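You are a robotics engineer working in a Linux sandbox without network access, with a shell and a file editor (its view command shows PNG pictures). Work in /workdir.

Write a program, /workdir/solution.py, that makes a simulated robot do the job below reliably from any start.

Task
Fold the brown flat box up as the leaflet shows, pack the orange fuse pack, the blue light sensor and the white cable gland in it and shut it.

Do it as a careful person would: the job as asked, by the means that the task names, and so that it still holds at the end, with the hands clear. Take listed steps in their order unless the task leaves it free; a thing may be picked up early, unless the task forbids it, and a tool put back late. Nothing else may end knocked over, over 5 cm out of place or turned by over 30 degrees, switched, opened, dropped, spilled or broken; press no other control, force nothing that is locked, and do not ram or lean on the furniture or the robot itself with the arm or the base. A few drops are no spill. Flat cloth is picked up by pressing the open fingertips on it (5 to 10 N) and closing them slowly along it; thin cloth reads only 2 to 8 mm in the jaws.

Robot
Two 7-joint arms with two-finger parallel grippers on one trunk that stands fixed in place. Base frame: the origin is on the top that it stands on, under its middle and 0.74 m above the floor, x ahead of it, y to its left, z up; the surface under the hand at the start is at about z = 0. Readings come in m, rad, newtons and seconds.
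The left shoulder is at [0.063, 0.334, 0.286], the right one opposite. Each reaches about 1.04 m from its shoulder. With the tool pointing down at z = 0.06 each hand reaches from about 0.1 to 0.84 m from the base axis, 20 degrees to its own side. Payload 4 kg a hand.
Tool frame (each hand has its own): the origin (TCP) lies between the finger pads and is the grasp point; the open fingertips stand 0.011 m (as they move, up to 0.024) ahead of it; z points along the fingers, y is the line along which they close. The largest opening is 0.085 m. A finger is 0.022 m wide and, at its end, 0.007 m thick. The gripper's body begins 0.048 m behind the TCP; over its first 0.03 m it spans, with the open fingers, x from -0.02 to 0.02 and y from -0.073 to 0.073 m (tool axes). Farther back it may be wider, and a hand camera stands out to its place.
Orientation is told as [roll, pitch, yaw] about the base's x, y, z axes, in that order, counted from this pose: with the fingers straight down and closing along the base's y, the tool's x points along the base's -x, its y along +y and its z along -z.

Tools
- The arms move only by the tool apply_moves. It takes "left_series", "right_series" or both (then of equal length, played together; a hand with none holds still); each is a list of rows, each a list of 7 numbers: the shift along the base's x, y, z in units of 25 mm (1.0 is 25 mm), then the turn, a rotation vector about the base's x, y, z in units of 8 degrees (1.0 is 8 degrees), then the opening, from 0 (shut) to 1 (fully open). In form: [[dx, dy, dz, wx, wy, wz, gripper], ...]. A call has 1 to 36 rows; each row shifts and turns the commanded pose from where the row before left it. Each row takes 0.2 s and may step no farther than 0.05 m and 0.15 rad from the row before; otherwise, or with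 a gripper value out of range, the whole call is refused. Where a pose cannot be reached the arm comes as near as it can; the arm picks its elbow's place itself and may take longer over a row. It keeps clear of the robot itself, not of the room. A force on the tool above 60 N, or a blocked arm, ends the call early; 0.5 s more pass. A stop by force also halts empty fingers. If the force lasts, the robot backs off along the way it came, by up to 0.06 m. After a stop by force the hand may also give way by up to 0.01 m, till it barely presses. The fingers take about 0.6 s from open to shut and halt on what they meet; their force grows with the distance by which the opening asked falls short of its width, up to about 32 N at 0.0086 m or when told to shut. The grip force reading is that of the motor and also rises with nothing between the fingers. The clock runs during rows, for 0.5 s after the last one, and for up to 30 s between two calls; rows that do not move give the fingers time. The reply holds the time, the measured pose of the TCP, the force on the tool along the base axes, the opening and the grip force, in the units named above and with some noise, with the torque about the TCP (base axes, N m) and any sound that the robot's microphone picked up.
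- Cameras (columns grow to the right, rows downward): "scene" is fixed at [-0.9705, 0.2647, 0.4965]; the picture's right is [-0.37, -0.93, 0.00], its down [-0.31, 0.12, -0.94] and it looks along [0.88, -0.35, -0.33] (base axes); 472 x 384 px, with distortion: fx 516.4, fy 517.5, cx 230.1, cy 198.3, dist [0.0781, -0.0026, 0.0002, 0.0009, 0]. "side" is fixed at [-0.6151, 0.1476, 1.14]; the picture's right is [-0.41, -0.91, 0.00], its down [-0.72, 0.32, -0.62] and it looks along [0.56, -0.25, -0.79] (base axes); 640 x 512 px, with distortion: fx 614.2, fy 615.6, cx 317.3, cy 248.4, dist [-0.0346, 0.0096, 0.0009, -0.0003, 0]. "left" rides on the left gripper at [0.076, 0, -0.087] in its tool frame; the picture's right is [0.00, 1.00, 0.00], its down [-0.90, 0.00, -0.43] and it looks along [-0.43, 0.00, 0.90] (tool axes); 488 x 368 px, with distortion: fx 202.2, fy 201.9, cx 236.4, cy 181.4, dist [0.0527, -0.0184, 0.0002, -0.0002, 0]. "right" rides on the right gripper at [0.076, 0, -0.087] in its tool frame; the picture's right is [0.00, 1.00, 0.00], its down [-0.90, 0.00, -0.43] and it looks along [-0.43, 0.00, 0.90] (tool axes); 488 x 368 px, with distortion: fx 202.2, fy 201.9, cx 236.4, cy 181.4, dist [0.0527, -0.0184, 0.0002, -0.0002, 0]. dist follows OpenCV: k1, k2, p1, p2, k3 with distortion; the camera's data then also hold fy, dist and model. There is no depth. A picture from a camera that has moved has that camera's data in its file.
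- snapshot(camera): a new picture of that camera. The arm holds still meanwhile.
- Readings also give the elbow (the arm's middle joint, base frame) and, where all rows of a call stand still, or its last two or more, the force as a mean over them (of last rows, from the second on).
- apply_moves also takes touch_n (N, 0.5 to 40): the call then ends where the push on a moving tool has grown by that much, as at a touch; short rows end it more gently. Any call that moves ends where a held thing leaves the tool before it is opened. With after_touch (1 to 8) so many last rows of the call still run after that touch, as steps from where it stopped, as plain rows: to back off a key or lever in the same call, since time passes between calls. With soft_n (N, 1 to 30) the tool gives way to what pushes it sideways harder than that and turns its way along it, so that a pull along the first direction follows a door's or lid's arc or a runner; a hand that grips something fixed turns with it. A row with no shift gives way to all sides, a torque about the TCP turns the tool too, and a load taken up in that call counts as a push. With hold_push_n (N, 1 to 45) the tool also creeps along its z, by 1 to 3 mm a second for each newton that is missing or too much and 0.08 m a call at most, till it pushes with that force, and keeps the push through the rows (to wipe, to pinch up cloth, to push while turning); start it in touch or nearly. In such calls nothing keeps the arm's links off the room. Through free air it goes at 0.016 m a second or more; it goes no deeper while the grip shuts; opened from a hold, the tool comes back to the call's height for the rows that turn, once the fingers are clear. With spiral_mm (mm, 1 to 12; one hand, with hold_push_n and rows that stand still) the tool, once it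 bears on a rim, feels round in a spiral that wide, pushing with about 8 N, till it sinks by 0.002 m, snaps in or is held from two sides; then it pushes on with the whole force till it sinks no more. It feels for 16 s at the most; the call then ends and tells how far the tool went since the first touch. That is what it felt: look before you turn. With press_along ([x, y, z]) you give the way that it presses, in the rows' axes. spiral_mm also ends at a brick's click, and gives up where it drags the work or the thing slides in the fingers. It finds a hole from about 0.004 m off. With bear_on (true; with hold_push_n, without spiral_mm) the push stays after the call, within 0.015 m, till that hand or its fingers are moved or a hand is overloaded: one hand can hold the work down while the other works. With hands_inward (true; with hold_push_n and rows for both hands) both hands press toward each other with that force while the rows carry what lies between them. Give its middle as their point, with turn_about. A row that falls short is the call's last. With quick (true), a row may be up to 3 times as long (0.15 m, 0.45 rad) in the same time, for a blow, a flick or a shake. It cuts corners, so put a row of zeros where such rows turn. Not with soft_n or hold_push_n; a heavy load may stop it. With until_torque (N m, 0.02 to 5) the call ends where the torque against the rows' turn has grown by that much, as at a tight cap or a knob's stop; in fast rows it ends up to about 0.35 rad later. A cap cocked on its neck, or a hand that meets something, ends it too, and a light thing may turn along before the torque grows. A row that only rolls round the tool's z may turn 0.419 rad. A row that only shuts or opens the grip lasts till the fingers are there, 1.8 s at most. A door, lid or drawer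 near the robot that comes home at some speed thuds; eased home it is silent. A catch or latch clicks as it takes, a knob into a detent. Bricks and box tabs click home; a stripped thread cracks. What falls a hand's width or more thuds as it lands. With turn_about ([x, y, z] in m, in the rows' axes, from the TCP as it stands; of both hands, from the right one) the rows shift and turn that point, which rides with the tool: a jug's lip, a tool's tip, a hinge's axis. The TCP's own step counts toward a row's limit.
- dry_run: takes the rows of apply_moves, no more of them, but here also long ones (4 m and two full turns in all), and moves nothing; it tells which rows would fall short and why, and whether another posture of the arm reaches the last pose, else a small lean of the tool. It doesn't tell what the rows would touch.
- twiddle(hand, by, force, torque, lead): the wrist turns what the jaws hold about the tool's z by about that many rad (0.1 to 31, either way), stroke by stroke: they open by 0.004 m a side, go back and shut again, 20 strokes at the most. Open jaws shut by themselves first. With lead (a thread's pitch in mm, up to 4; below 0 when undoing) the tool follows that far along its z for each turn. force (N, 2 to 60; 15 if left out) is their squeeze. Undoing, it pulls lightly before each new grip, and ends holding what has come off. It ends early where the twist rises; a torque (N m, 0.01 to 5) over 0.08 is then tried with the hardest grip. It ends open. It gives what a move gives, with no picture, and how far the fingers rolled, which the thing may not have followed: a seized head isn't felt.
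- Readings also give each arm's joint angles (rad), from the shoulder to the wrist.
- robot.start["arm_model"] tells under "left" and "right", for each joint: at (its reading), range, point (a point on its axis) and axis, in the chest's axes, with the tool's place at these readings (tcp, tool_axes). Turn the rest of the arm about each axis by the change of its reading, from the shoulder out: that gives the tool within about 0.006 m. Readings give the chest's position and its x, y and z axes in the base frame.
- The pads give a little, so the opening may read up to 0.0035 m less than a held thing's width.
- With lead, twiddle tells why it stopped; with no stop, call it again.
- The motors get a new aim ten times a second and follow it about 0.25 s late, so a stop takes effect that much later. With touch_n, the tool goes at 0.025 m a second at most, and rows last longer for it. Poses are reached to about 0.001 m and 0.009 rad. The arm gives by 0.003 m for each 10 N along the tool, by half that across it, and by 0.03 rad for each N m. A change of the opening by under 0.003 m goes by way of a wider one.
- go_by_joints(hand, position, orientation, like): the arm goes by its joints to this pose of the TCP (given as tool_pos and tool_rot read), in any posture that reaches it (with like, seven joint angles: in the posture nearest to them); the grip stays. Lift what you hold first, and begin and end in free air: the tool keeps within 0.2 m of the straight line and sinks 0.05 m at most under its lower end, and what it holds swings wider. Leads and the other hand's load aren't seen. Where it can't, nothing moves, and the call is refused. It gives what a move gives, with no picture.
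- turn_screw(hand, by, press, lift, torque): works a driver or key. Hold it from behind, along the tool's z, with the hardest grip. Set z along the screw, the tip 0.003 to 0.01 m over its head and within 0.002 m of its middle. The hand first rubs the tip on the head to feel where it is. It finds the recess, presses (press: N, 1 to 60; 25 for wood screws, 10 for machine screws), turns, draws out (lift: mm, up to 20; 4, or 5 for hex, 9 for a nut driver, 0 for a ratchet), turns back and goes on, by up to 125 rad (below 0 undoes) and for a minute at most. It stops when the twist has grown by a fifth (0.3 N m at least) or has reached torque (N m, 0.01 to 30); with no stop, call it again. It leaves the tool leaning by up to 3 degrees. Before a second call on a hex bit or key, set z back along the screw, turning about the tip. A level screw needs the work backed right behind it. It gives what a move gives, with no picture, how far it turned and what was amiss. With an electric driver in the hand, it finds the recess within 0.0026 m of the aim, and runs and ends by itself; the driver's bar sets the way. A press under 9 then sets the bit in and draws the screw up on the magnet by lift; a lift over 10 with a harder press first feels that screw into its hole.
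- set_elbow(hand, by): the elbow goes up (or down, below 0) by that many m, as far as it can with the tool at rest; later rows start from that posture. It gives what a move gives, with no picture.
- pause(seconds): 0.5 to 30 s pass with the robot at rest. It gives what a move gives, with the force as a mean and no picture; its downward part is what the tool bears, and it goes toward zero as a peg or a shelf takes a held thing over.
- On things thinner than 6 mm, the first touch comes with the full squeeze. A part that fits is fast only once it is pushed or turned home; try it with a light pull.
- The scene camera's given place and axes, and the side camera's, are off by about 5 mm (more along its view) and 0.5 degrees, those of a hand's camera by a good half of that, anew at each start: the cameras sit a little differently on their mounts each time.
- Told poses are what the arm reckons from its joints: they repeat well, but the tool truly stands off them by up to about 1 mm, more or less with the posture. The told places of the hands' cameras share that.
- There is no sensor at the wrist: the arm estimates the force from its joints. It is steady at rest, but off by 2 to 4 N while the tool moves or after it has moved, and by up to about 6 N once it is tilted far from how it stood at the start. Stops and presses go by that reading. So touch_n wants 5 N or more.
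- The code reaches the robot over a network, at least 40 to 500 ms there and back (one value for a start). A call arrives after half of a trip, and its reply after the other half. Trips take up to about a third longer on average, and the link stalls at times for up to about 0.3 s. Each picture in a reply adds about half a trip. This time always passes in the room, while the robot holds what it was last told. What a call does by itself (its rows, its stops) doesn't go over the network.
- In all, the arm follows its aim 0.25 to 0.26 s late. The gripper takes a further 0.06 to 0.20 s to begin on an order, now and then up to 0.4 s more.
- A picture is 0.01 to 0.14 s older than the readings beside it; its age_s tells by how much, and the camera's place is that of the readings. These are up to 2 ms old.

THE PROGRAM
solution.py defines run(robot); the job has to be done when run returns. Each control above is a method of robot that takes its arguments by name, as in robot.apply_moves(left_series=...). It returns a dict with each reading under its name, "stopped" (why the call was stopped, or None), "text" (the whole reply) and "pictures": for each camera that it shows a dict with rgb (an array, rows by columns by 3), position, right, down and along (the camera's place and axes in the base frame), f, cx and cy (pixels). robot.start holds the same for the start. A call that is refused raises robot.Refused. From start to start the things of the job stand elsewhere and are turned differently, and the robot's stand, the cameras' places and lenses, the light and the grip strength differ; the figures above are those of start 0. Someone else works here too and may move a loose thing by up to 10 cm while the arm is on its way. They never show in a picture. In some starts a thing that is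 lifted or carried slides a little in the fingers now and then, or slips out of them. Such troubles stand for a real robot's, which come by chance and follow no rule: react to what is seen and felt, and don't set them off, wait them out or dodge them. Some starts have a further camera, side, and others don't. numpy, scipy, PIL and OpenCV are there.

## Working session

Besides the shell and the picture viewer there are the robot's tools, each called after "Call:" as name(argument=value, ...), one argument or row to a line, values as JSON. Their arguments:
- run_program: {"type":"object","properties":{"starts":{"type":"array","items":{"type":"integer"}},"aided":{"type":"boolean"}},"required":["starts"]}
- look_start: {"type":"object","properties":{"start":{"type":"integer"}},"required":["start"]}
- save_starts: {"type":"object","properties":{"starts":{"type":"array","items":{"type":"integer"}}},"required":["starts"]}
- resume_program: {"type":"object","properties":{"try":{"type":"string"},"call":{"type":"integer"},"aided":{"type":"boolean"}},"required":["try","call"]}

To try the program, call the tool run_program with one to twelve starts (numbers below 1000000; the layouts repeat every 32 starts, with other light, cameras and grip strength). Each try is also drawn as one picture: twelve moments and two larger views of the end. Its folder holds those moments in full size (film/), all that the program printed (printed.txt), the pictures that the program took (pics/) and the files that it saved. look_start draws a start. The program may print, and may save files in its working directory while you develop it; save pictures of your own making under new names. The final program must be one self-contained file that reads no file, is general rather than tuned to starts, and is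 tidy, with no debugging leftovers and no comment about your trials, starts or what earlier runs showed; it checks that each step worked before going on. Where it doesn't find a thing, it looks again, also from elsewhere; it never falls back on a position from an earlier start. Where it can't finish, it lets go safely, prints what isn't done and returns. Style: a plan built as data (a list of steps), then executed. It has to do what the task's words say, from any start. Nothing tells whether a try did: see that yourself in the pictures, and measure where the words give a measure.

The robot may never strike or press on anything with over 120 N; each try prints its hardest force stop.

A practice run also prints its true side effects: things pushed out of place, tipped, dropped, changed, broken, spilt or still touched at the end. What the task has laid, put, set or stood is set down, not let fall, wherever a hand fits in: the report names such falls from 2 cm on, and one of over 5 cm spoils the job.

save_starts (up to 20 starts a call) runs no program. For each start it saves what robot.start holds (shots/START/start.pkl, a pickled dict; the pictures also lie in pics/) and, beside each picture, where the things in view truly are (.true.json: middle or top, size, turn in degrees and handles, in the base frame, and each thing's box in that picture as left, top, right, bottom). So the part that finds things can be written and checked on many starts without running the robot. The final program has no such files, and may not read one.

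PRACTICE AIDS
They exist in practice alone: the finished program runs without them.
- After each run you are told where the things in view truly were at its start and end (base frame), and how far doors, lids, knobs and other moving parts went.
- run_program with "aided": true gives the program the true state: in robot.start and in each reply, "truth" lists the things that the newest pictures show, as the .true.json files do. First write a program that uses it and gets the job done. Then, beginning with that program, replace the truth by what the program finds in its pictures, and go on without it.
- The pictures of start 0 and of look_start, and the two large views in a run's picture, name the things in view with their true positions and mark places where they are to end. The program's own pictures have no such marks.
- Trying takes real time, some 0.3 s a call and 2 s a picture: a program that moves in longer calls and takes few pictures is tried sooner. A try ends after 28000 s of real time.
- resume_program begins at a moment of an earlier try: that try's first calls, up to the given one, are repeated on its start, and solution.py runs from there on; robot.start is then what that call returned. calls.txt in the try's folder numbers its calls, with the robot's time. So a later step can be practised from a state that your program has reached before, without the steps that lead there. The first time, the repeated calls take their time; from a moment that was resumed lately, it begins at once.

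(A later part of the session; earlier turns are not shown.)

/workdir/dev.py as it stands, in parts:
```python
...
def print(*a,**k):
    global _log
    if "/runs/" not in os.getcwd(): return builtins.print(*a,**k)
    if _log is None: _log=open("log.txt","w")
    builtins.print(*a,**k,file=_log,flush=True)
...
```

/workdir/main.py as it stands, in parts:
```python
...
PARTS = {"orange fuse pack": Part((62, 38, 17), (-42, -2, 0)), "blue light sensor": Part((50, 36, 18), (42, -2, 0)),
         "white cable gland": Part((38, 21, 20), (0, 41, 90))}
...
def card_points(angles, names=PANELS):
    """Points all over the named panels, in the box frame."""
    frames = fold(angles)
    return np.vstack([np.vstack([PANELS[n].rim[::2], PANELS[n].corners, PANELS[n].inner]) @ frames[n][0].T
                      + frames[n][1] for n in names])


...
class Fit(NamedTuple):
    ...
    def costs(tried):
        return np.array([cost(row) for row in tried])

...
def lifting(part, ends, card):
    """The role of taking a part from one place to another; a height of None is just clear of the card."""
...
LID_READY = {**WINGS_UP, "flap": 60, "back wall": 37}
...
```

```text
truly, parts that move: brown flat box left front ear turns from 90 (shut) to 0 (open) degrees: -0 at the start, -46.4 to 146 on the way, 89.6 at the end; brown flat box left side turns from 90 (shut) to 0 (open) degrees: 0 at the start, 0 to 153.6 on the way, 89.2 at the end; brown flat box wall top turns from 90 (shut) to 0 (open) degrees: -0 at the start, -0 to 98.1 on the way, 88.5 at the end; brown flat box inner wall turns from 90 (shut) to 0 (open) degrees: -0 at the start, -0 to 107.1 on the way, 90.6 at the end; brown flat box front wall turns from 90 (shut) to 0 (open) degrees: -0 at the start, -0.1 to 90.5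 on the way, 89.4 at the end; brown flat box right side turns from 90 (shut) to 0 (open) degrees: 0 at the start, -0.1 to 149.5 on the way, 90 at the end; brown flat box right front ear turns from 90 (shut) to 0 (open) degrees: -0 at the start, -31.8 to 153.3 on the way, 89.6 at the end; brown flat box left back ear turns from 90 (shut) to 0 (open) degrees: 0 at the start, -46.7 to 156.5 on the way, 89.5 at the end
done: fold the sides up
done: turn the left back ear in
done: turn the right back ear in
done: turn the left front ear in
done: turn the right front ear in
done: crease the front wall
done: roll the inner wall in and lock its tabs
done: see that the left back ear is still in
done: see that the right back ear is still in
done: fold the lid's wings
done: fold the lid's flap
done: fold the back wall up
done: pack the orange fuse pack
done: pack the blue light sensor
done: pack the white cable gland
done: shut the lid

start 165: the program ran to its end; ended at 1182 s after 538 calls; force stops 0; side effects: none; picture: runs/072_start165/film.png
truly, at the start (base frame, m): brown flat box middle [0.01, 0.155, 0.002], turned 8.0 degrees; orange fuse pack middle [0.175, -0.063, 0.009], turned -150.0 degrees; brown flat box inside top [0.01, 0.156, 0.003], turned 8.0 degrees; blue light sensor middle [0.013, -0.137, 0.009], turned -140.0 degrees; white cable gland middle [0.098, -0.168, 0.01], turned -98.0 degrees; leaflet middle [0.328, 0.309, 0.133], turned -89.0 degrees; brown flat box right front ear middle [0.146, 0.065, 0.002], turned to -0.0 degrees (shut 90.0, open 0.0); brown flat box right side middle [0.131, 0.171, 0.002], turned to 0.0 degrees (shut 90.0, open 0.0)
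truly, at the end (base frame, m): brown flat box middle [0.354, -0.267, 0.002], turned 27.0 degrees; brown flat box inside top [0.353, -0.266, 0.003], turned 27.0 degrees; blue light sensor middle [0.389, -0.255, 0.012], turned -153.0 degrees; brown flat box wall top middle [0.39, -0.337, 0.052], turned to 91.5 degrees (shut 90.0, open 0.0); brown flat box front wall middle [0.391, -0.34, 0.027], turned to 89.4 degrees (shut 90.0, open 0.0); brown flat box lid middle [0.351, -0.261, 0.051], turned to 93.2 degrees (shut 90.0, open 0.0); brown flat box inner wall middle [0.388, -0.334, 0.027], turned to 87.7 degrees (shut 90.0, open 0.0); brown flat box lid flap middle [0.386, -0.33, 0.029], turned to 86.6 degrees (shut 90.0, open 0.0); brown flat box back wall middle [0.317, -0.194, 0.027], turned to 87.6 degrees (shut 90.0, open 0.0); brown flat box left front ear middle [0.33, -0.368, 0.027], turned to 89.6 degrees (shut 90.0, open 0.0); brown flat box left back ear middle [0.258, -0.228, 0.027], turned to 89.4 degrees (shut 90.0, open 0.0); brown flat box right back ear middle [0.379, -0.167, 0.027], turned to 89.5 degrees (shut 90.0, open 0.0); brown flat box left lid wing middle [0.273, -0.304, 0.032], turned to 98.3 degrees (shut 90.0, open 0.0); brown flat box right lid wing middle [0.432, -0.224, 0.032], turned to 98.9 degrees (shut 90.0, open 0.0); brown flat box left side middle [0.268, -0.311, 0.027], turned to 89.6 degrees (shut 90.0, open 0.0); brown flat box right side middle [0.44, -0.224, 0.027], turned to 89.8 degrees (shut 90.0, open 0.0)
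truly, parts that move: brown flat box right front ear turns from 90 (shut) to 0 (open) degrees: -0 at the start, -82.7 to 155.5 on the way, 89.6 at the end; brown flat box right side turns from 90 (shut) to 0 (open) degrees: 0 at the start, 0 to 158.6 on the way, 89.8 at the end; brown flat box wall top turns from 90 (shut) to 0 (open) degrees: -0 at the start, -0 to 98.2 on the way, 91.5 at the end; brown flat box inner wall turns from 90 (shut) to 0 (open) degrees: -0 at the start, -0 to 109 on the way, 87.7 at the end; brown flat box front wall turns from 90 (shut) to 0 (open) degrees: -0 at the start, -0.1 to 90.9 on the way, 89.4 at the end; brown flat box right back ear turns from 90 (shut) to 0 (open) degrees: 0 at the start, -65.2 to 148.9 on the way, 89.5 at the end; brown flat box left front ear turns from 90 (shut) to 0 (open) degrees: -0 at the start, -38.7 to 152.4 on the way, 89.6 at the end; brown flat box back wall turns from 90 (shut) to 0 (open) degrees: -0 at the start, -0.2 to 90.5 on the way, 87.6 at the end
done: fold the sides up
turn the left back ear in: a pose was out of reach
done: turn the left back ear in
done: turn the right back ear in
done: turn the left front ear in
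done: turn the right front ear in
done: crease the front wall
done: roll the inner wall in and lock its tabs
done: see that the left back ear is still in
done: see that the right back ear is still in
done: fold the lid's wings
done: fold the lid's flap
done: fold the back wall up
done: pack the orange fuse pack
done: pack the blue light sensor
done: pack the white cable gland
done: shut the lid

start 166: the program ran to its end; ended at 839 s after 401 calls; force stops 0; side effects: none; picture: runs/072_start166/film.png
truly, at the start (base frame, m): brown flat box middle [0.279, -0.376, 0.002], turned 56.0 degrees; orange fuse pack middle [0.594, -0.621, 0.009], turned -125.0 degrees; brown flat box inside top [0.277, -0.375, 0.003], turned 56.0 degrees; blue light sensor middle [0.447, -0.625, 0.009], turned 73.0 degrees; white cable gland middle [0.517, -0.524, 0.01], turned -26.0 degrees; brown flat box left front ear middle [0.3, -0.537, 0.002], turned to -0.0 degrees (shut 90.0, open 0.0); brown flat box inner wall middle [0.415, -0.468, 0.002], turned to -0.0 degrees (shut 90.0, open 0.0); brown flat box wall top middle [0.392, -0.452, 0.002], turned to -0.0 degrees (shut 90.0, open 0.0); leaflet middle [0.568, -0.181, 0.133], turned -55.0 degrees; brown flat box front wall middle [0.368, -0.436, 0.002], turned to -0.0 degrees (shut 90.0, open 0.0); brown flat box right back ear middle [0.258, -0.215, 0.002], turned to 0.0 degrees (shut 90.0, open 0.0); brown flat box left side middle [0.21, -0.477, 0.002], turned to 0.0 degrees (shut 90.0, open 0.0); brown flat box right lid wing middle [0.165, -0.165, 0.002], turned to 0.0 degrees (shut 90.0, open 0.0); brown flat box right side middle [0.347, -0.275, 0.002], turned to 0.0 degrees (shut 90.0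, open 0.0); brown flat box right front ear middle [0.436, -0.335, 0.002], turned to -0.0 degrees (shut 90.0, open 0.0)
truly, at the end (base frame, m): brown flat box middle [0.392, -0.385, 0.002], turned 27.0 degrees; orange fuse pack middle [0.357, -0.41, 0.012], turned -152.0 degrees; brown flat box inside top [0.392, -0.383, 0.003], turned 27.0 degrees; blue light sensor middle [0.433, -0.37, 0.012], turned 28.0 degrees; white cable gland middle [0.375, -0.352, 0.013], turned -64.0 degrees; brown flat box wall top middle [0.428, -0.455, 0.053], turned to 86.5 degrees (shut 90.0, open 0.0); brown flat box front wall middle [0.43, -0.458, 0.027], turned to 89.4 degrees (shut 90.0, open 0.0); brown flat box inner wall middle [0.427, -0.451, 0.028], turned to 92.7 degrees (shut 90.0, open 0.0); brown flat box lid middle [0.389, -0.379, 0.05], turned to 94.4 degrees (shut 90.0, open 0.0); brown flat box lid flap middle [0.425, -0.447, 0.026], turned to 85.3 degrees (shut 90.0, open 0.0); brown flat box back wall middle [0.354, -0.312, 0.027], turned to 87.7 degrees (shut 90.0, open 0.0); brown flat box left front ear middle [0.369, -0.486, 0.027], turned to 89.6 degrees (shut 90.0, open 0.0); brown flat box right front ear middle [0.488, -0.424, 0.027], turned to 89.6 degrees (shut 90.0, open 0.0); brown flat box right back ear middle [0.417, -0.284, 0.027], turned to 89.5 degrees (shut 90.0, open 0.0); brown flat box left back ear middle [0.296, -0.347, 0.027], turned to 89.5 degrees (shut 90.0, open 0.0); brown flat box right lid wing middle [0.47, -0.34, 0.03], turned to 98.3 degrees (shut 90.0, open 0.0)
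truly, parts that move: brown flat box left front ear turns from 90 (shut) to 0 (open) degrees: -0 at the start, -51.6 to 148 on the way, 89.6 at the end; brown flat box inner wall turns from 90 (shut) to 0 (open) degrees: -0 at the start, -0 to 109.4 on the way, 92.7 at the end; brown flat box wall top turns from 90 (shut) to 0 (open) degrees: -0 at the start, -0 to 98.2 on the way, 86.5 at the end; brown flat box front wall turns from 90 (shut) to 0 (open) degrees: -0 at the start, -0.1 to 90.6 on the way, 89.4 at the end; brown flat box right back ear turns from 90 (shut) to 0 (open) degrees: 0 at the start, -30.5 to 145.8 on the way, 89.5 at the end; brown flat box left side turns from 90 (shut) to 0 (open) degrees: 0 at the start, 0 to 155.1 on the way, 89.6 at the end; brown flat box right lid wing turns from 90 (shut) to 0 (open) degrees: 0 at the start, 0 to 168.3 on the way, 98.3 at the end; brown flat box right side turns from 90 (shut) to 0 (open) degrees: 0 at the start, 0 to 149.1 on the way, 89.1 at the end
done: fold the sides up
done: turn the left back ear in
done: turn the right back ear in
done: turn the left front ear in
done: turn the right front ear in
done: crease the front wall
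done: roll the inner wall in and lock its tabs
done: see that the left back ear is still in
done: see that the right back ear is still in
done: fold the lid's wings
done: fold the lid's flap
done: fold the back wall up
done: pack the orange fuse pack
done: pack the blue light sensor
done: pack the white cable gland
done: shut the lid

start 167: the program ran to its end; ended at 853 s after 379 calls; force stops 0; side effects: none; picture: runs/072_start167/film.png
truly, at the start (base frame, m): brown flat box middle [0.243, -0.381, 0.002], turned 59.0 degrees; orange fuse pack middle [0.653, -0.532, 0.009], turned -178.0 degrees; brown flat box inside top [0.241, -0.38, 0.003], turned 59.0 degrees; blue light sensor middle [0.516, -0.757, 0.009], turned -86.0 degrees; white cable gland middle [0.565, -0.518, 0.01], turned -37.0 degrees; leaflet middle [0.442, -0.132, 0.133], turned -50.0 degrees; brown flat box inner wall middle [0.384, -0.466, 0.002], turned to -0.0 degrees (shut 90.0, open 0.0); brown flat box wall top middle [0.359, -0.451, 0.002], turned to -0.0 degrees (shut 90.0, open 0.0); brown flat box front wall middle [0.335, -0.437, 0.002], turned to -0.0 degrees (shut 90.0, open 0.0); brown flat box left front ear middle [0.272, -0.541, 0.002], turned to -0.0 degrees (shut 90.0, open 0.0); brown flat box right front ear middle [0.398, -0.332, 0.002], turned to -0.0 degrees (shut 90.0, open 0.0); brown flat box left side middle [0.18, -0.486, 0.002], turned to 0.0 degrees (shut 90.0, open 0.0); brown flat box right side middle [0.306, -0.277, 0.002], turned to 0.0 degrees (shut 90.0, open 0.0); brown flat box right back ear middle [0.214, -0.222, 0.002], turned to 0.0 degrees (shut 90.0, open 0.0); brown flat box right lid wing middle [0.118,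 -0.176, 0.002], turned to 0.0 degrees (shut 90.0, open 0.0); brown flat box back wall middle [0.151, -0.326, 0.002], turned to -0.0 degrees (shut 90.0, open 0.0)
truly, at the end (base frame, m): brown flat box middle [0.358, -0.394, 0.002], turned 37.0 degrees; orange fuse pack middle [0.326, -0.422, 0.012], turned -143.0 degrees; brown flat box inside top [0.357, -0.393, 0.003], turned 37.0 degrees; blue light sensor middle [0.392, -0.375, 0.012], turned -144.0 degrees; white cable gland middle [0.336, -0.366, 0.013], turned -54.0 degrees; brown flat box wall top middle [0.406, -0.457, 0.053], turned to 87.8 degrees (shut 90.0, open 0.0); brown flat box front wall middle [0.408, -0.459, 0.027], turned to 89.4 degrees (shut 90.0, open 0.0); brown flat box lid middle [0.354, -0.389, 0.051], turned to 93.3 degrees (shut 90.0, open 0.0); brown flat box inner wall middle [0.404, -0.454, 0.028], turned to 91.4 degrees (shut 90.0, open 0.0); brown flat box lid flap middle [0.401, -0.45, 0.029], turned to 86.4 degrees (shut 90.0, open 0.0); brown flat box back wall middle [0.308, -0.329, 0.027], turned to 87.6 degrees (shut 90.0, open 0.0); brown flat box left front ear middle [0.352, -0.497, 0.027], turned to 89.6 degrees (shut 90.0, open 0.0); brown flat box right front ear middle [0.459, -0.416, 0.027], turned to 89.6 degrees (shut 90.0, open 0.0); brown flat box right back ear middle [0.365, -0.291, 0.027], turned to 89.5 degrees (shut 90.0, open 0.0); brown flat box left back ear middle [0.257, -0.373, 0.027], turned to 89.5 degrees (shut 90.0, open 0.0); brown flat box right lid wing middle [0.427, -0.337, 0.032], turned to 98.5 degrees (shut 90.0, open 0.0)
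truly, parts that move: brown flat box inner wall turns from 90 (shut) to 0 (open) degrees: -0 at the start, -0 to 105.8 on the way, 91.4 at the end; brown flat box wall top turns from 90 (shut) to 0 (open) degrees: -0 at the start, -0 to 98.2 on the way, 87.8 at the end; brown flat box front wall turns from 90 (shut) to 0 (open) degrees: -0 at the start, -0.1 to 90.6 on the way, 89.4 at the end; brown flat box left front ear turns from 90 (shut) to 0 (open) degrees: -0 at the start, -52.6 to 145.2 on the way, 89.6 at the end; brown flat box right front ear turns from 90 (shut) to 0 (open) degrees: -0 at the start, -30.7 to 148.9 on the way, 89.6 at the end; brown flat box left side turns from 90 (shut) to 0 (open) degrees: 0 at the start, 0 to 155.3 on the way, 89.9 at the end; brown flat box right side turns from 90 (shut) to 0 (open) degrees: 0 at the start, 0 to 149.2 on the way, 90.1 at the end; brown flat box right back ear turns from 90 (shut) to 0 (open) degrees: 0 at the start, -31.1 to 146.8 on the way, 89.5 at the end
done: fold the sides up
done: turn the left back ear in
done: turn the right back ear in
done: turn the left front ear in
done: turn the right front ear in
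done: crease the front wall
done: roll the inner wall in and lock its tabs
done: see that the left back ear is still in
done: see that the right back ear is still in
done: fold the lid's wings
done: fold the lid's flap
done: fold the back wall up
done: pack the orange fuse pack
done: pack the blue light sensor
done: pack the white cable gland
done: shut the lid

start 168: the program ran to its end; ended at 1575 s after 621 calls; force stops 0; side effects: none; picture: runs/072_start168/film.png
truly, at the start (base frame, m): brown flat box middle [0.162, -0.143, 0.002], turned -178.0 degrees; orange fuse pack middle [0.08, 0.179, 0.009], turned -92.0 degrees; brown flat box inside top [0.162, -0.145, 0.003], turned -178.0 degrees; blue light sensor middle [0.202, 0.117, 0.009], turned 72.0 degrees; brown flat box left front ear middle [0.281, -0.032, 0.002], turned to -0.0 degrees (shut 90.0, open 0.0); brown flat box left back ear middle [0.287, -0.246, 0.002], turned to 0.0 degrees (shut 90.0, open 0.0); brown flat box left side middle [0.284, -0.14, 0.002], turned to -0.0 degrees (shut 90.0, open 0.0); brown flat box left lid wing middle [0.279, -0.352, 0.002], turned to 0.0 degrees (shut 90.0, open 0.0); brown flat box inner wall middle [0.157, 0.022, 0.002], turned to -0.0 degrees (shut 90.0, open 0.0); brown flat box wall top middle [0.158, -0.007, 0.002], turned to -0.0 degrees (shut 90.0, open 0.0); brown flat box front wall middle [0.159, -0.036, 0.002], turned to -0.0 degrees (shut 90.0, open 0.0); brown flat box back wall middle [0.165, -0.25, 0.002], turned to -0.0 degrees (shut 90.0, open 0.0); brown flat box lid middle [0.167, -0.352, 0.002], turned to 0.0 degrees (shut 90.0, open 0.0)
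truly, at the end (base frame, m): brown flat box middle [0.132, 0.131, 0.002], turned -106.0 degrees; orange fuse pack middle [0.141, 0.171, 0.012], turned -106.0 degrees; brown flat box inside top [0.133, 0.13, 0.003], turned -106.0 degrees; blue light sensor middle [0.115, 0.092, 0.012], turned -107.0 degrees; brown flat box wall top middle [0.056, 0.152, 0.053], turned to 88.5 degrees (shut 90.0, open 0.0); brown flat box front wall middle [0.053, 0.153, 0.027], turned to 89.4 degrees (shut 90.0, open 0.0); brown flat box inner wall middle [0.06, 0.151, 0.028], turned to 90.7 degrees (shut 90.0, open 0.0); brown flat box lid middle [0.139, 0.129, 0.051], turned to 93.8 degrees (shut 90.0, open 0.0); brown flat box lid flap middle [0.064, 0.15, 0.028], turned to 86.0 degrees (shut 90.0, open 0.0); brown flat box back wall middle [0.211, 0.108, 0.027], turned to 87.6 degrees (shut 90.0, open 0.0); brown flat box left front ear middle [0.074, 0.217, 0.027], turned to 89.6 degrees (shut 90.0, open 0.0); brown flat box right front ear middle [0.038, 0.087, 0.027], turned to 89.6 degrees (shut 90.0, open 0.0); brown flat box right back ear middle [0.189, 0.044, 0.027], turned to 89.5 degrees (shut 90.0, open 0.0); brown flat box left back ear middle [0.226, 0.175, 0.027], turned to 89.4 degrees (shut 90.0, open 0.0); brown flat box right lid wing middle [0.112, 0.044, 0.031], turned to 99.8 degrees (shut 90.0, open 0.0); brown flat box right side middle [0.106, 0.038, 0.027], turned to 90.0 degrees (shut 90.0, open 0.0)
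truly, parts that move: brown flat box left front ear turns from 90 (shut) to 0 (open) degrees: -0 at the start, -52.4 to 155.7 on the way, 89.6 at the end; brown flat box left back ear turns from 90 (shut) to 0 (open) degrees: 0 at the start, -52.7 to 149.5 on the way, 89.4 at the end; brown flat box left side turns from 90 (shut) to 0 (open) degrees: -0 at the start, -0.1 to 155.1 on the way, 89.6 at the end; brown flat box left lid wing turns from 90 (shut) to 0 (open) degrees: 0 at the start, 0 to 168.9 on the way, 99.1 at the end; brown flat box inner wall turns from 90 (shut) to 0 (open) degrees: -0 at the start, -0 to 106.7 on the way, 90.7 at the end; brown flat box wall top turns from 90 (shut) to 0 (open) degrees: -0 at the start, -0 to 98.1 on the way, 88.5 at the end; brown flat box front wall turns from 90 (shut) to 0 (open) degrees: -0 at the start, -0.1 to 90.9 on the way, 89.4 at the end; brown flat box back wall turns from 90 (shut) to 0 (open) degrees: -0 at the start, -0.3 to 90.5 on the way, 87.6 at the end
fold the sides up: not yet as it should be
done: fold the sides up
done: turn the left back ear in
done: turn the right back ear in
done: turn the left front ear in
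done: turn the right front ear in
done: crease the front wall
done: roll the inner wall in and lock its tabs
done: see that the left back ear is still in
done: see that the right back ear is still in
done: fold the lid's wings
done: fold the lid's flap
done: fold the back wall up
done: pack the orange fuse pack
done: pack the blue light sensor
done: pack the white cable gland
done: shut the lid

start 169: the program ran to its end; ended at 971 s after 455 calls; force stops 0; side effects: none; picture: runs/072_start169/film.png
truly, at the start (base frame, m): brown flat box middle [0.224, -0.262, 0.002], turned 44.0 degrees; orange fuse pack middle [0.3, -0.574, 0.009], turned -123.0 degrees; brown flat box inside top [0.222, -0.261, 0.003], turned 44.0 degrees; blue light sensor middle [0.399, -0.545, 0.009], turned -99.0 degrees; white cable gland middle [0.399, -0.397, 0.01], turned -42.0 degrees; leaflet middle [0.395, -0.026, 0.133], turned -54.0 degrees; brown flat box right side middle [0.312, -0.178, 0.002], turned to 0.0 degrees (shut 90.0, open 0.0); brown flat box right back ear middle [0.238, -0.101, 0.002], turned to 0.0 degrees (shut 90.0, open 0.0); brown flat box right front ear middle [0.386, -0.255, 0.002], turned to -0.0 degrees (shut 90.0, open 0.0); brown flat box inner wall middle [0.337, -0.381, 0.002], turned to -0.0 degrees (shut 90.0, open 0.0); brown flat box right lid wing middle [0.158, -0.031, 0.002], turned to 0.0 degrees (shut 90.0, open 0.0); brown flat box wall top middle [0.318, -0.36, 0.002], turned to -0.0 degrees (shut 90.0, open 0.0); brown flat box front wall middle [0.298, -0.34, 0.002], turned to -0.0 degrees (shut 90.0, open 0.0); brown flat box back wall middle [0.15, -0.184, 0.002], turned to -0.0 degrees (shut 90.0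, open 0.0); brown flat box left front ear middle [0.21, -0.424, 0.002], turned to -0.0 degrees (shut 90.0, open 0.0); brown flat box lid middle [0.079, -0.111, 0.002], turned to 0.0 degrees (shut 90.0, open 0.0)
truly, at the end (base frame, m): brown flat box middle [0.368, -0.382, 0.002], turned 49.0 degrees; orange fuse pack middle [0.345, -0.414, 0.012], turned -131.0 degrees; brown flat box inside top [0.366, -0.381, 0.003], turned 49.0 degrees; blue light sensor middle [0.395, -0.356, 0.012], turned -131.0 degrees; white cable gland middle [0.341, -0.357, 0.013], turned -40.0 degrees; brown flat box wall top middle [0.427, -0.434, 0.053], turned to 89.1 degrees (shut 90.0, open 0.0); brown flat box front wall middle [0.429, -0.436, 0.027], turned to 89.4 degrees (shut 90.0, open 0.0); brown flat box inner wall middle [0.424, -0.431, 0.028], turned to 90.1 degrees (shut 90.0, open 0.0); brown flat box lid middle [0.362, -0.377, 0.049], turned to 94.8 degrees (shut 90.0, open 0.0); brown flat box lid flap middle [0.421, -0.428, 0.025], turned to 85.0 degrees (shut 90.0, open 0.0); brown flat box back wall middle [0.306, -0.327, 0.027], turned to 87.7 degrees (shut 90.0, open 0.0); brown flat box right front ear middle [0.471, -0.383, 0.027], turned to 89.6 degrees (shut 90.0, open 0.0); brown flat box left front ear middle [0.383, -0.484, 0.027], turned to 89.6 degrees (shut 90.0, open 0.0); brown flat box right back ear middle [0.353, -0.279, 0.027], turned to 89.5 degrees (shut 90.0, open 0.0); brown flat box left back ear middle [0.264, -0.381, 0.027], turned to 89.5 degrees (shut 90.0, open 0.0); brown flat box right lid wing middle [0.423, -0.312, 0.03], turned to 98.4 degrees (shut 90.0, open 0.0)
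truly, parts that move: brown flat box right side turns from 90 (shut) to 0 (open) degrees: 0 at the start, 0 to 147.7 on the way, 90 at the end; brown flat box right back ear turns from 90 (shut) to 0 (open) degrees: 0 at the start, -26.8 to 145.7 on the way, 89.5 at the end; brown flat box right front ear turns from 90 (shut) to 0 (open) degrees: -0 at the start, -26.5 to 146.9 on the way, 89.6 at the end; brown flat box inner wall turns from 90 (shut) to 0 (open) degrees: -0 at the start, -0 to 109.2 on the way, 90.1 at the end; brown flat box right lid wing turns from 90 (shut) to 0 (open) degrees: 0 at the start, 0 to 168 on the way, 98.4 at the end; brown flat box wall top turns from 90 (shut) to 0 (open) degrees: -0 at the start, -0 to 98.1 on the way, 89.1 at the end; brown flat box front wall turns from 90 (shut) to 0 (open) degrees: -0 at the start, -0.1 to 90.9 on the way, 89.4 at the end; brown flat box back wall turns from 90 (shut) to 0 (open) degrees: -0 at the start, -0.1 to 90.5 on the way, 87.7 at the end
done: fold the sides up
done: turn the left back ear in
done: turn the right back ear in
done: turn the left front ear in
done: turn the right front ear in
done: crease the front wall
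done: roll the inner wall in and lock its tabs
done: see that the left back ear is still in
done: see that the right back ear is still in
done: fold the lid's wings
done: fold the lid's flap
done: fold the back wall up
done: pack the orange fuse pack
done: pack the blue light sensor
done: pack the white cable gland
done: shut the lid

start 170: the program ran to its end; ended at 898 s after 398 calls; force stops 0; side effects: none; picture: runs/072_start170/film.png
truly, at the start (base frame, m): brown flat box middle [0.282, -0.382, 0.002], turned 72.0 degrees; orange fuse pack middle [0.468, -0.585, 0.009], turned -48.0 degrees; brown flat box inside top [0.28, -0.381, 0.003], turned 72.0 degrees; blue light sensor middle [0.586, -0.44, 0.009], turned -65.0 degrees; white cable gland middle [0.503, -0.383, 0.01], turned -9.0 degrees; leaflet middle [0.362, -0.05, 0.133], turned -39.0 degrees; brown flat box left front ear middle [0.346, -0.531, 0.002], turned to -0.0 degrees (shut 90.0, open 0.0); brown flat box inner wall middle [0.438, -0.433, 0.002], turned to -0.0 degrees (shut 90.0, open 0.0); brown flat box wall top middle [0.411, -0.424, 0.002], turned to -0.0 degrees (shut 90.0, open 0.0); brown flat box front wall middle [0.384, -0.415, 0.002], turned to 0.0 degrees (shut 90.0, open 0.0); brown flat box left side middle [0.244, -0.498, 0.002], turned to 0.0 degrees (shut 90.0, open 0.0); brown flat box right front ear middle [0.422, -0.299, 0.002], turned to -0.0 degrees (shut 90.0, open 0.0); brown flat box left back ear middle [0.142, -0.465, 0.002], turned to 0.0 degrees (shut 90.0, open 0.0); brown flat box right side middle [0.32, -0.266, 0.002], turned to 0.0 degrees (shut 90.0, open 0.0); brown flat box right back ear middle [0.218, -0.233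, 0.002], turned to 0.0 degrees (shut 90.0, open 0.0); brown flat box back wall middle [0.18, -0.348, 0.002], turned to 0.0 degrees (shut 90.0, open 0.0)
truly, at the end (base frame, m): brown flat box middle [0.348, -0.395, 0.002], turned 41.0 degrees; orange fuse pack middle [0.317, -0.427, 0.012], turned -138.0 degrees; brown flat box inside top [0.347, -0.394, 0.003], turned 41.0 degrees; blue light sensor middle [0.374, -0.375, 0.012], turned -138.0 degrees; white cable gland middle [0.321, -0.368, 0.013], turned -49.0 degrees; brown flat box wall top middle [0.4, -0.454, 0.053], turned to 87.7 degrees (shut 90.0, open 0.0); brown flat box front wall middle [0.402, -0.457, 0.027], turned to 89.4 degrees (shut 90.0, open 0.0); brown flat box inner wall middle [0.397, -0.451, 0.028], turned to 91.5 degrees (shut 90.0, open 0.0); brown flat box lid middle [0.343, -0.39, 0.049], turned to 94.6 degrees (shut 90.0, open 0.0); brown flat box lid flap middle [0.394, -0.448, 0.025], turned to 85.2 degrees (shut 90.0, open 0.0); brown flat box back wall middle [0.293, -0.333, 0.027], turned to 87.7 degrees (shut 90.0, open 0.0); brown flat box left front ear middle [0.349, -0.499, 0.027], turned to 89.6 degrees (shut 90.0, open 0.0); brown flat box right front ear middle [0.45, -0.41, 0.027], turned to 89.6 degrees (shut 90.0, open 0.0); brown flat box right back ear middle [0.347, -0.292, 0.027], turned to 89.5 degrees (shut 90.0, open 0.0); brown flat box left back ear middle [0.245, -0.381, 0.027], turned to 89.5 degrees (shut 90.0, open 0.0); brown flat box right lid wing middle [0.412, -0.333, 0.03], turned to 98.3 degrees (shut 90.0, open 0.0)
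truly, parts that move: brown flat box left front ear turns from 90 (shut) to 0 (open) degrees: -0 at the start, -47 to 148.8 on the way, 89.6 at the end; brown flat box inner wall turns from 90 (shut) to 0 (open) degrees: -0 at the start, -0 to 108.7 on the way, 91.5 at the end; brown flat box wall top turns from 90 (shut) to 0 (open) degrees: -0 at the start, -0 to 98.6 on the way, 87.7 at the end; brown flat box front wall turns from 90 (shut) to 0 (open) degrees: 0 at the start, -0.1 to 90.5 on the way, 89.4 at the end; brown flat box left side turns from 90 (shut) to 0 (open) degrees: 0 at the start, 0 to 153.7 on the way, 89.8 at the end; brown flat box right front ear turns from 90 (shut) to 0 (open) degrees: -0 at the start, -29.5 to 148.7 on the way, 89.6 at the end; brown flat box left back ear turns from 90 (shut) to 0 (open) degrees: 0 at the start, -47.3 to 154.6 on the way, 89.5 at the end; brown flat box right side turns from 90 (shut) to 0 (open) degrees: 0 at the start, -0.1 to 148.9 on the way, 90.1 at the end
done: fold the sides up
done: turn the left back ear in
done: turn the right back ear in
done: turn the left front ear in
done: turn the right front ear in
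done: crease the front wall
done: roll the inner wall in and lock its tabs
done: see that the left back ear is still in
done: see that the right back ear is still in
done: fold the lid's wings
done: fold the lid's flap
done: fold the back wall up
done: pack the orange fuse pack
done: pack the blue light sensor
done: pack the white cable gland
done: shut the lid

start 171: the program ran to its end; ended at 846 s after 364 calls; force stops 0; side effects: none; picture: runs/072_start171/film.png
truly, at the start (base frame, m): brown flat box middle [0.241, -0.388, 0.002], turned 28.0 degrees; orange fuse pack middle [0.441, -0.701, 0.009], turned 169.0 degrees; brown flat box inside top [0.24, -0.387, 0.003], turned 28.0 degrees; blue light sensor middle [0.419, -0.588, 0.009], turned 55.0 degrees; white cable gland middle [0.499, -0.382, 0.01], turned -6.0 degrees; leaflet middle [0.363, -0.031, 0.133], turned -25.0 degrees; brown flat box inner wall middle [0.317, -0.534, 0.002], turned to -0.0 degrees (shut 90.0, open 0.0); brown flat box wall top middle [0.304, -0.509, 0.002], turned to -0.0 degrees (shut 90.0, open 0.0); brown flat box right front ear middle [0.399, -0.427, 0.002], turned to -0.0 degrees (shut 90.0, open 0.0); brown flat box front wall middle [0.291, -0.483, 0.002], turned to -0.0 degrees (shut 90.0, open 0.0); brown flat box left front ear middle [0.183, -0.54, 0.002], turned to -0.0 degrees (shut 90.0, open 0.0); brown flat box right back ear middle [0.3, -0.237, 0.002], turned to 0.0 degrees (shut 90.0, open 0.0); brown flat box right lid wing middle [0.242, -0.148, 0.002], turned to 0.0 degrees (shut 90.0, open 0.0); brown flat box right side middle [0.349, -0.332, 0.002], turned to 0.0 degrees (shut 90.0, open 0.0); brown flat box left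 side middle [0.133, -0.445, 0.002], turned to 0.0 degrees (shut 90.0, open 0.0)
truly, at the end (base frame, m): brown flat box middle [0.331, -0.444, 0.002], turned 59.0 degrees; orange fuse pack middle [0.649, -0.206, 0.009], turned 168.0 degrees; brown flat box inside top [0.33, -0.443, 0.004], turned 59.0 degrees; blue light sensor middle [0.651, -0.324, 0.009], turned 58.0 degrees; white cable gland middle [0.5, -0.37, 0.01], turned -13.0 degrees; brown flat box right back ear middle [0.315, -0.314, 0.039], turned to 85.9 degrees (shut 90.0, open 0.0); brown flat box right side middle [0.392, -0.342, 0.015], turned to 31.4 degrees (shut 90.0, open 0.0); brown flat box right front ear middle [0.485, -0.396, 0.014], turned to -3.9 degrees (shut 90.0, open 0.0); brown flat box left front ear middle [0.365, -0.546, 0.031], turned to 84.3 degrees (shut 90.0, open 0.0); brown flat box right lid wing middle [0.206, -0.24, 0.002], turned to 0.5 degrees (shut 90.0, open 0.0); brown flat box lid middle [0.151, -0.337, 0.002], turned to -0.0 degrees (shut 90.0, open 0.0); brown flat box front wall middle [0.424, -0.499, 0.003], turned to 0.2 degrees (shut 90.0, open 0.0); brown flat box back wall middle [0.239, -0.389, 0.002], turned to 0.4 degrees (shut 90.0, open 0.0); brown flat box wall top middle [0.448, -0.514, 0.003], turned to -0.0 degrees (shut 90.0, open 0.0); brown flat box left back ear middle [0.228, -0.465, 0.03], turned to 90.4 degrees (shut 90.0, open 0.0); brown flat box inner wall middle [0.473, -0.528, 0.003], turned to -0.0 degrees (shut 90.0, open 0.0)
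truly, parts that move: brown flat box inner wall turns from 90 (shut) to 0 (open) degrees: -0 at the start, -0 to -0 on the way, -0 at the end; brown flat box wall top turns from 90 (shut) to 0 (open) degrees: -0 at the start, -0 to -0 on the way, -0 at the end; brown flat box right front ear turns from 90 (shut) to 0 (open) degrees: -0 at the start, -23 to -0 on the way, -3.9 at the end; brown flat box front wall turns from 90 (shut) to 0 (open) degrees: -0 at the start, -0 to 0.7 on the way, 0.2 at the end; brown flat box left front ear turns from 90 (shut) to 0 (open) degrees: -0 at the start, -21.5 to 145.1 on the way, 84.3 at the end; brown flat box right back ear turns from 90 (shut) to 0 (open) degrees: 0 at the start, -23.3 to 147.7 on the way, 85.9 at the end; brown flat box right lid wing turns from 90 (shut) to 0 (open) degrees: 0 at the start, 0 to 0.5 on the way, 0.5 at the end; brown flat box right side turns from 90 (shut) to 0 (open) degrees: 0 at the start, 0 to 146.4 on the way, 31.4 at the end
done: fold the sides up
done: turn the left back ear in
done: turn the right back ear in
done: turn the left front ear in
moving the white cable gland: the fingers are empty
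turn the right front ear in: stopped in row 14 (right hand): the force on the tool changed by as much as was asked; the commanded pose now lies on the row's line, as far along as the tool got
turn the right front ear in: not yet as it should be
turn the right front ear in: stopped in row 14 (right hand): the force on the tool changed by as much as was asked; the commanded pose now lies on the row's line, as far along as the tool got
turn the right front ear in: not yet as it should be
turn the right front ear in: stopped in row 14 (right hand): the force on the tool changed by as much as was asked; the commanded pose now lies on the row's line, as far along as the tool got
turn the right front ear in: not yet as it should be
turn the right front ear in: stopped in row 14 (right hand): the force on the tool changed by as much as was asked; the commanded pose now lies on the row's line, as far along as the tool got
turn the right front ear in: not yet as it should be
turn the right front ear in: stopped in row 14 (right hand): the force on the tool changed by as much as was asked; the commanded pose now lies on the row's line, as far along as the tool got
turn the right front ear in: not yet as it should be
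turn the right front ear in: stopped in row 14 (right hand): the force on the tool changed by as much as was asked; the commanded pose now lies on the row's line, as far along as the tool got
turn the right front ear in: not yet as it should be
turn the right front ear in: stopped in row 14 (right hand): the force on the tool changed by as much as was asked; the commanded pose now lies on the row's line, as far along as the tool got
turn the right front ear in: not yet as it should be
turn the right front ear in: stopped in row 14 (right hand): the force on the tool changed by as much as was asked; the commanded pose now lies on the row's line, as far along as the tool got
turn the right front ear in: not yet as it should be
not done: turn the right front ear in; crease the front wall; roll the inner wall in and lock its tabs; see that the left back ear is still in; see that the right back ear is still in; fold the lid's wings; fold the lid's flap; fold the back wall up; pack the orange fuse pack; pack the blue light sensor; pack the white cable gland; shut the lid
```

View /workdir/runs/072_start171/film.png

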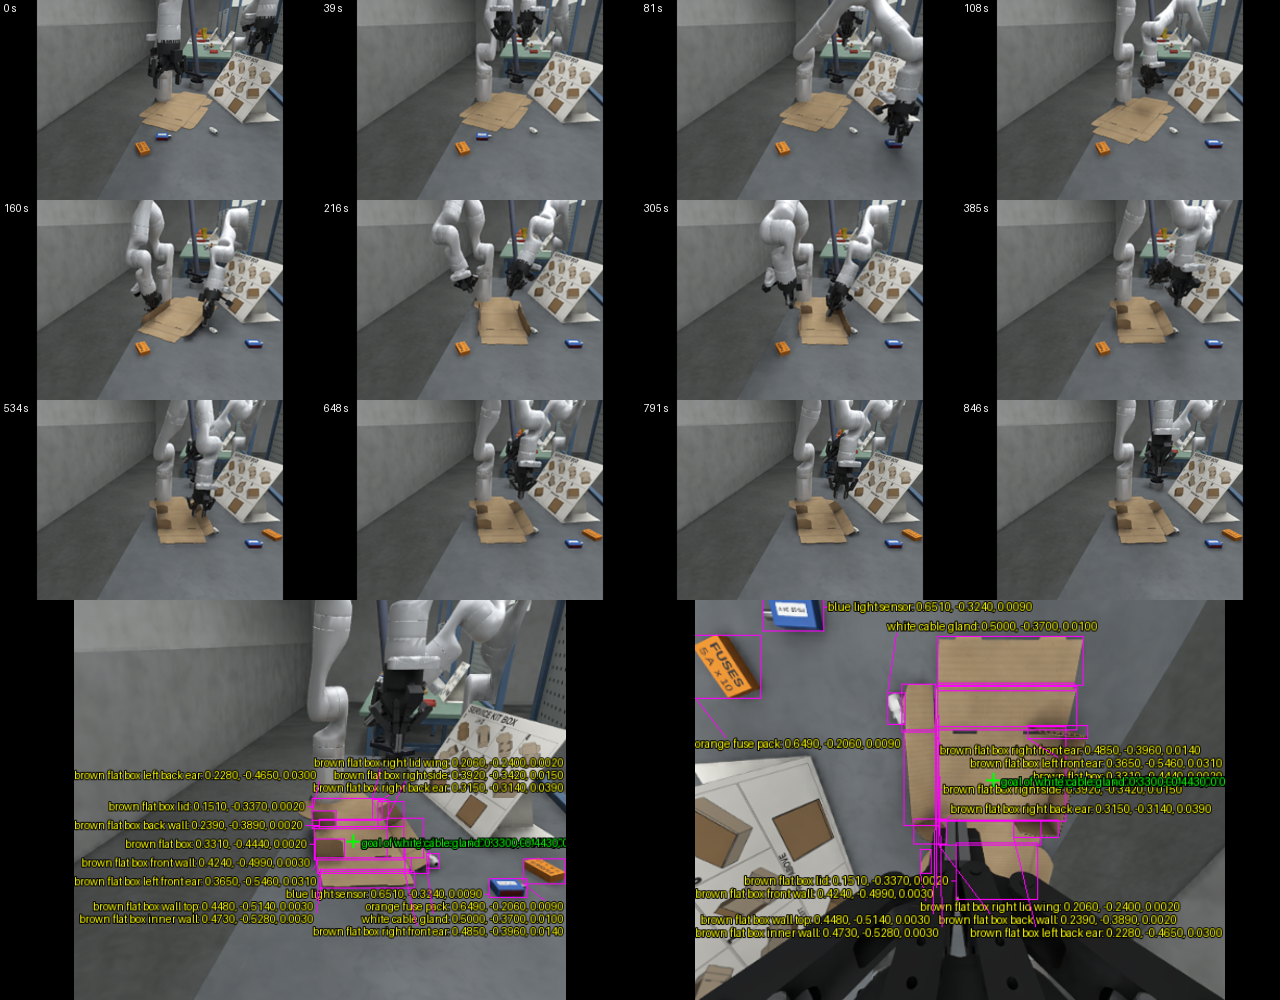

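```bash
cd /workdir; ls runs/072_start171/pics | grep png | tr '\n' ' '; cat sheet
```

```text
000_left.png 000_right.png 000_scene.png 000_side.png 006_left.png 009_left.png 013_right.png 016_right.png 017_scene.png 018_side.png 024_right.png 041_left.png 052_left.png 054_left.png 067_left.png 072_right.png 073_left.png 096_left.png 097_right.png 102_right.png 111_right.png 116_left.png 117_right.png 137_left.png 138_right.png 142_right.png 143_left.png 161_left.png 162_right.png 165_left.png 166_right.png 186_left.png 187_right.png 192_right.png 201_right.png 204_right.png 208_left.png 209_right.png 213_right.png 216_right.png 220_left.png 221_right.png 224_right.png 227_right.png 231_right.png 244_right.png 248_left.png 249_right.png 252_right.png 254_right.png 259_right.png 260_scene.png 261_side.png 264_right.png 275_right.png 278_right.png 282_left.png 283_right.png 286_right.png 290_right.png 291_scene.png 292_side.png 295_right.png 306_right.png 309_right.png 313_left.png 314_right.png 317_right.png 321_right.png 322_scene.png 323_side.png 326_right.png 337_right.png 340_right.png 344_left.png 345_right.png 348_right.png 351_right.png 352_scene.png 353_side.png 356_right.png 366_right.png 370_right.png 374_left.png 375_right.png 378_right.png 381_right.png 382_scene.png 383_side.png 386_right.png 396_right.png 400_right.png 404_left.png 405_right.png 408_right.png #!/usr/bin/env python3
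import sys,glob,cv2,numpy as np
# sheet [cols] [scale] [pattern] [run]
cols=int(sys.argv[1]); sc=float(sys.argv[2]); pat=sys.argv[3] if len(sys.argv)>3 else '*'
d=sys.argv[4] if len(sys.argv)>4 else sorted(glob.glob('/workdir/runs/*'))[-1]
if not d.startswith('/'): d=glob.glob(f'/workdir/runs/{d}*')[0]
fs=sorted(f for p in pat.split(',') for f in glob.glob(f'{d}/pics/{p}.png') if '/000_' not in f or p.startswith('000'))
ims=[]
for f in fs:
    im=cv2.imread(f); im=cv2.resize(im,(int(488*sc),int(368*sc)),interpolation=cv2.INTER_CUBIC)
    cv2.putText(im,f.split('/')[-1][:-4],(4,16),0,0.55,(0,255,255),1); ims.append(im)
while len(ims)%cols: ims.append(np.zeros_like(ims[0]))
cv2.imwrite('/workdir/pics/s.png',np.vstack([np.hstack(ims[i:i+cols]) for i in range(0,len(ims),cols)])); print(d,len(fs))
```

```bash
cd /workdir && ./sheet 4 0.8 '161*,162*,165*,166*,186*,187*,192*,201*,204*,208*,209*,213*,216*,220*,221*,224*' 072_start171; sed -n 150,200p runs/072_start171/calls.txt | tr '\n' ';'
```

```text
/workdir/runs/072_start171 16
150 326.1 s pause;151 329.3 s apply_moves;152 331.1 s apply_moves;153 332.7 s apply_moves;154 334.6 s apply_moves;155 336.2 s apply_moves;156 336.3 s snapshot;157 336.5 s snapshot;158 341.6 s go_by_joints;159 346.1 s go_by_joints;160 347.6 s apply_moves;161 347.7 s snapshot;162 348.9 s apply_moves;163 352.3 s apply_moves;164 357.9 s apply_moves;165 362.9 s apply_moves;166 365.5 s apply_moves;167 367.1 s apply_moves;168 369.1 s go_by_joints;169 369.2 s snapshot;170 372.7 s go_by_joints;171 374.1 s apply_moves;172 374.2 s snapshot;173 375.5 s apply_moves;174 379.1 s apply_moves;175 381.9 s apply_moves;176 382.0 s snapshot;177 382.1 s snapshot;178 384.8 s apply_moves;179 386.6 s go_by_joints;180 386.7 s snapshot;181 391.6 s go_by_joints;182 393.0 s apply_moves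;183 393.1 s snapshot;184 394.4 s apply_moves;185 398.0 s apply_moves;186 400.8 s apply_moves;187 400.9 s snapshot;188 401.0 s snapshot;189 403.1 s apply_moves;190 404.7 s go_by_joints;191 404.8 s snapshot;192 413.1 s go_by_joints;193 413.2 s snapshot;194 434.2 s go_by_joints;195 435.8 s apply_moves;196 435.9 s snapshot;197 437.1 s apply_moves;198 440.5 s apply_moves;199 442.2 s apply_moves;200 449.6 s apply_moves;
```

View /workdir/pics/s.png

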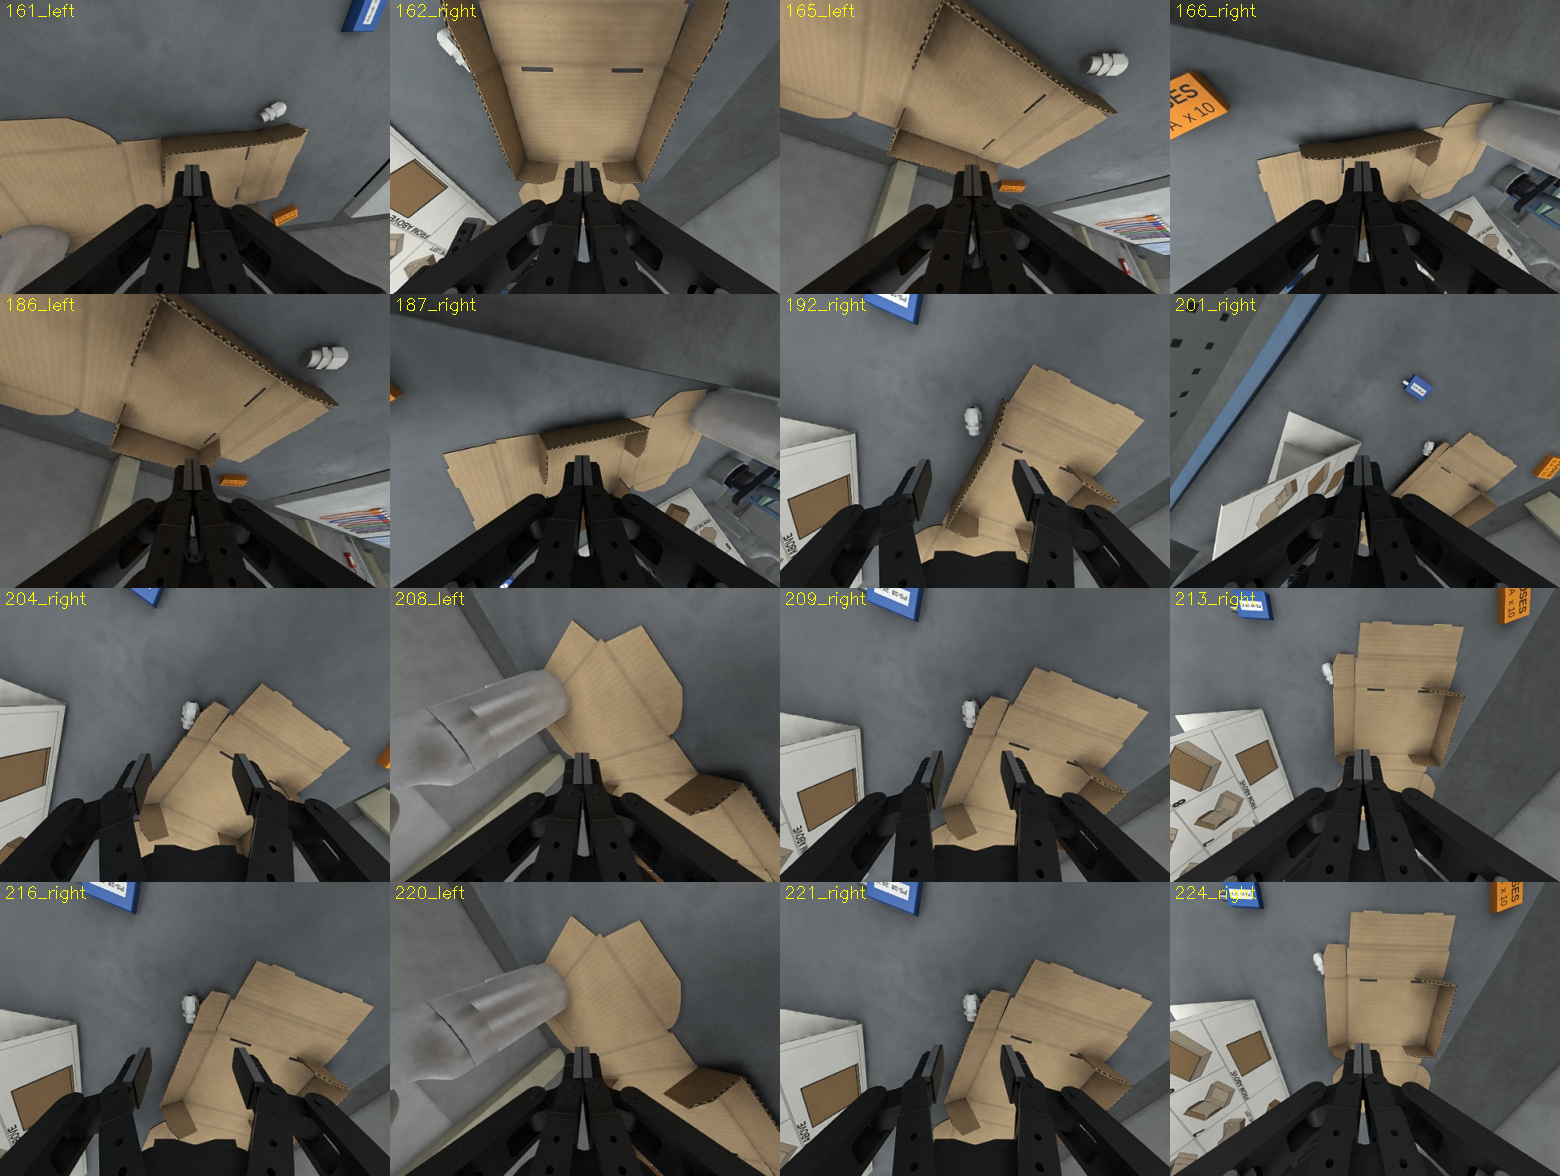

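```bash
cd /workdir && sed -n '/^class Part/,/^class Panel/p;/^def card_points/,/^def branch/p' src/1_geometry.py; sed -n '/^class Panel/,/^def blank/p' src/1_geometry.py; python3 - <<'E'
import main
from main import *
R0=main.Role
for name,part in PARTS.items():
    slot=np.array(part.slot,float)
    for touching,margin in ((6,0),(0,0),(0,4)):
        main.Role=lambda s,k,c: R0(s,k,c,touching,margin)
        r=lifting(part,[slot,slot],card_points(LID_READY)); print(name,touching,margin,len(r.styles),round(r.costs.min(),2))
E
```

```text
class Part(NamedTuple):
    """A thing to pack: its length, width and height as it lies, and its place in the box."""
    size: tuple
    slot: tuple


PARTS = {"orange fuse pack": Part((62, 38, 17), (-42, -2, 0)), "blue light sensor": Part((50, 36, 18), (42, -2, 0)),
         "white cable gland": Part((38, 21, 20), (0, 41, 90))}


class Panel:
def card_points(angles, names=PANELS):
    """Points all over the named panels, in the box frame."""
    frames = fold(angles)
    return np.vstack([np.vstack([PANELS[n].rim[::2], PANELS[n].corners, PANELS[n].inner]) @ frames[n][0].T
                      + frames[n][1] for n in names])


def branch(name):
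class Panel:
    """A convex piece of the blank, hinged to its parent along its first edge."""

    def __init__(self, parent, outline):
        corners = np.c_[np.array(outline, float), np.full(len(outline), CARD / 2)]
        self.parent, self.corners = parent, corners
        winding = np.sign(np.cross(corners[1] - corners[0], corners[2] - corners[1])[2])
        edges = unit(np.roll(corners, -1, 0) - corners) * winding
        self.axis = edges[0]
        self.normals = np.vstack([np.cross(edges, Z), Z, -Z])
        self.offsets = np.r_[(self.normals[:-2] * corners).sum(1), CARD, 0]
        self.rim, ways = rim(corners, 7)
        self.outward = np.cross(ways * winding, Z)
        self.on_hinge = np.abs((self.rim - corners[0]) @ self.normals[0]) < 0.1
        low, high = corners.min(0), corners.max(0)
        inner = grid(np.arange(low[0] + 11, high[0], 22), np.arange(low[1] + 11, high[1], 22), [CARD / 2])
        self.inner = inner[(inner @ self.normals.T < self.offsets).all(1)]


def blank():
orange fuse pack 6 0 54 0.0
orange fuse pack 0 0 54 0.0
orange fuse pack 0 4 51 0.0
blue light sensor 6 0 54 0.0
blue light sensor 0 0 54 0.0
blue light sensor 0 4 51 0.0
white cable gland 6 0 51 0.0
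white cable gland 0 0 51 0.0
white cable gland 0 4 42 0.0
```

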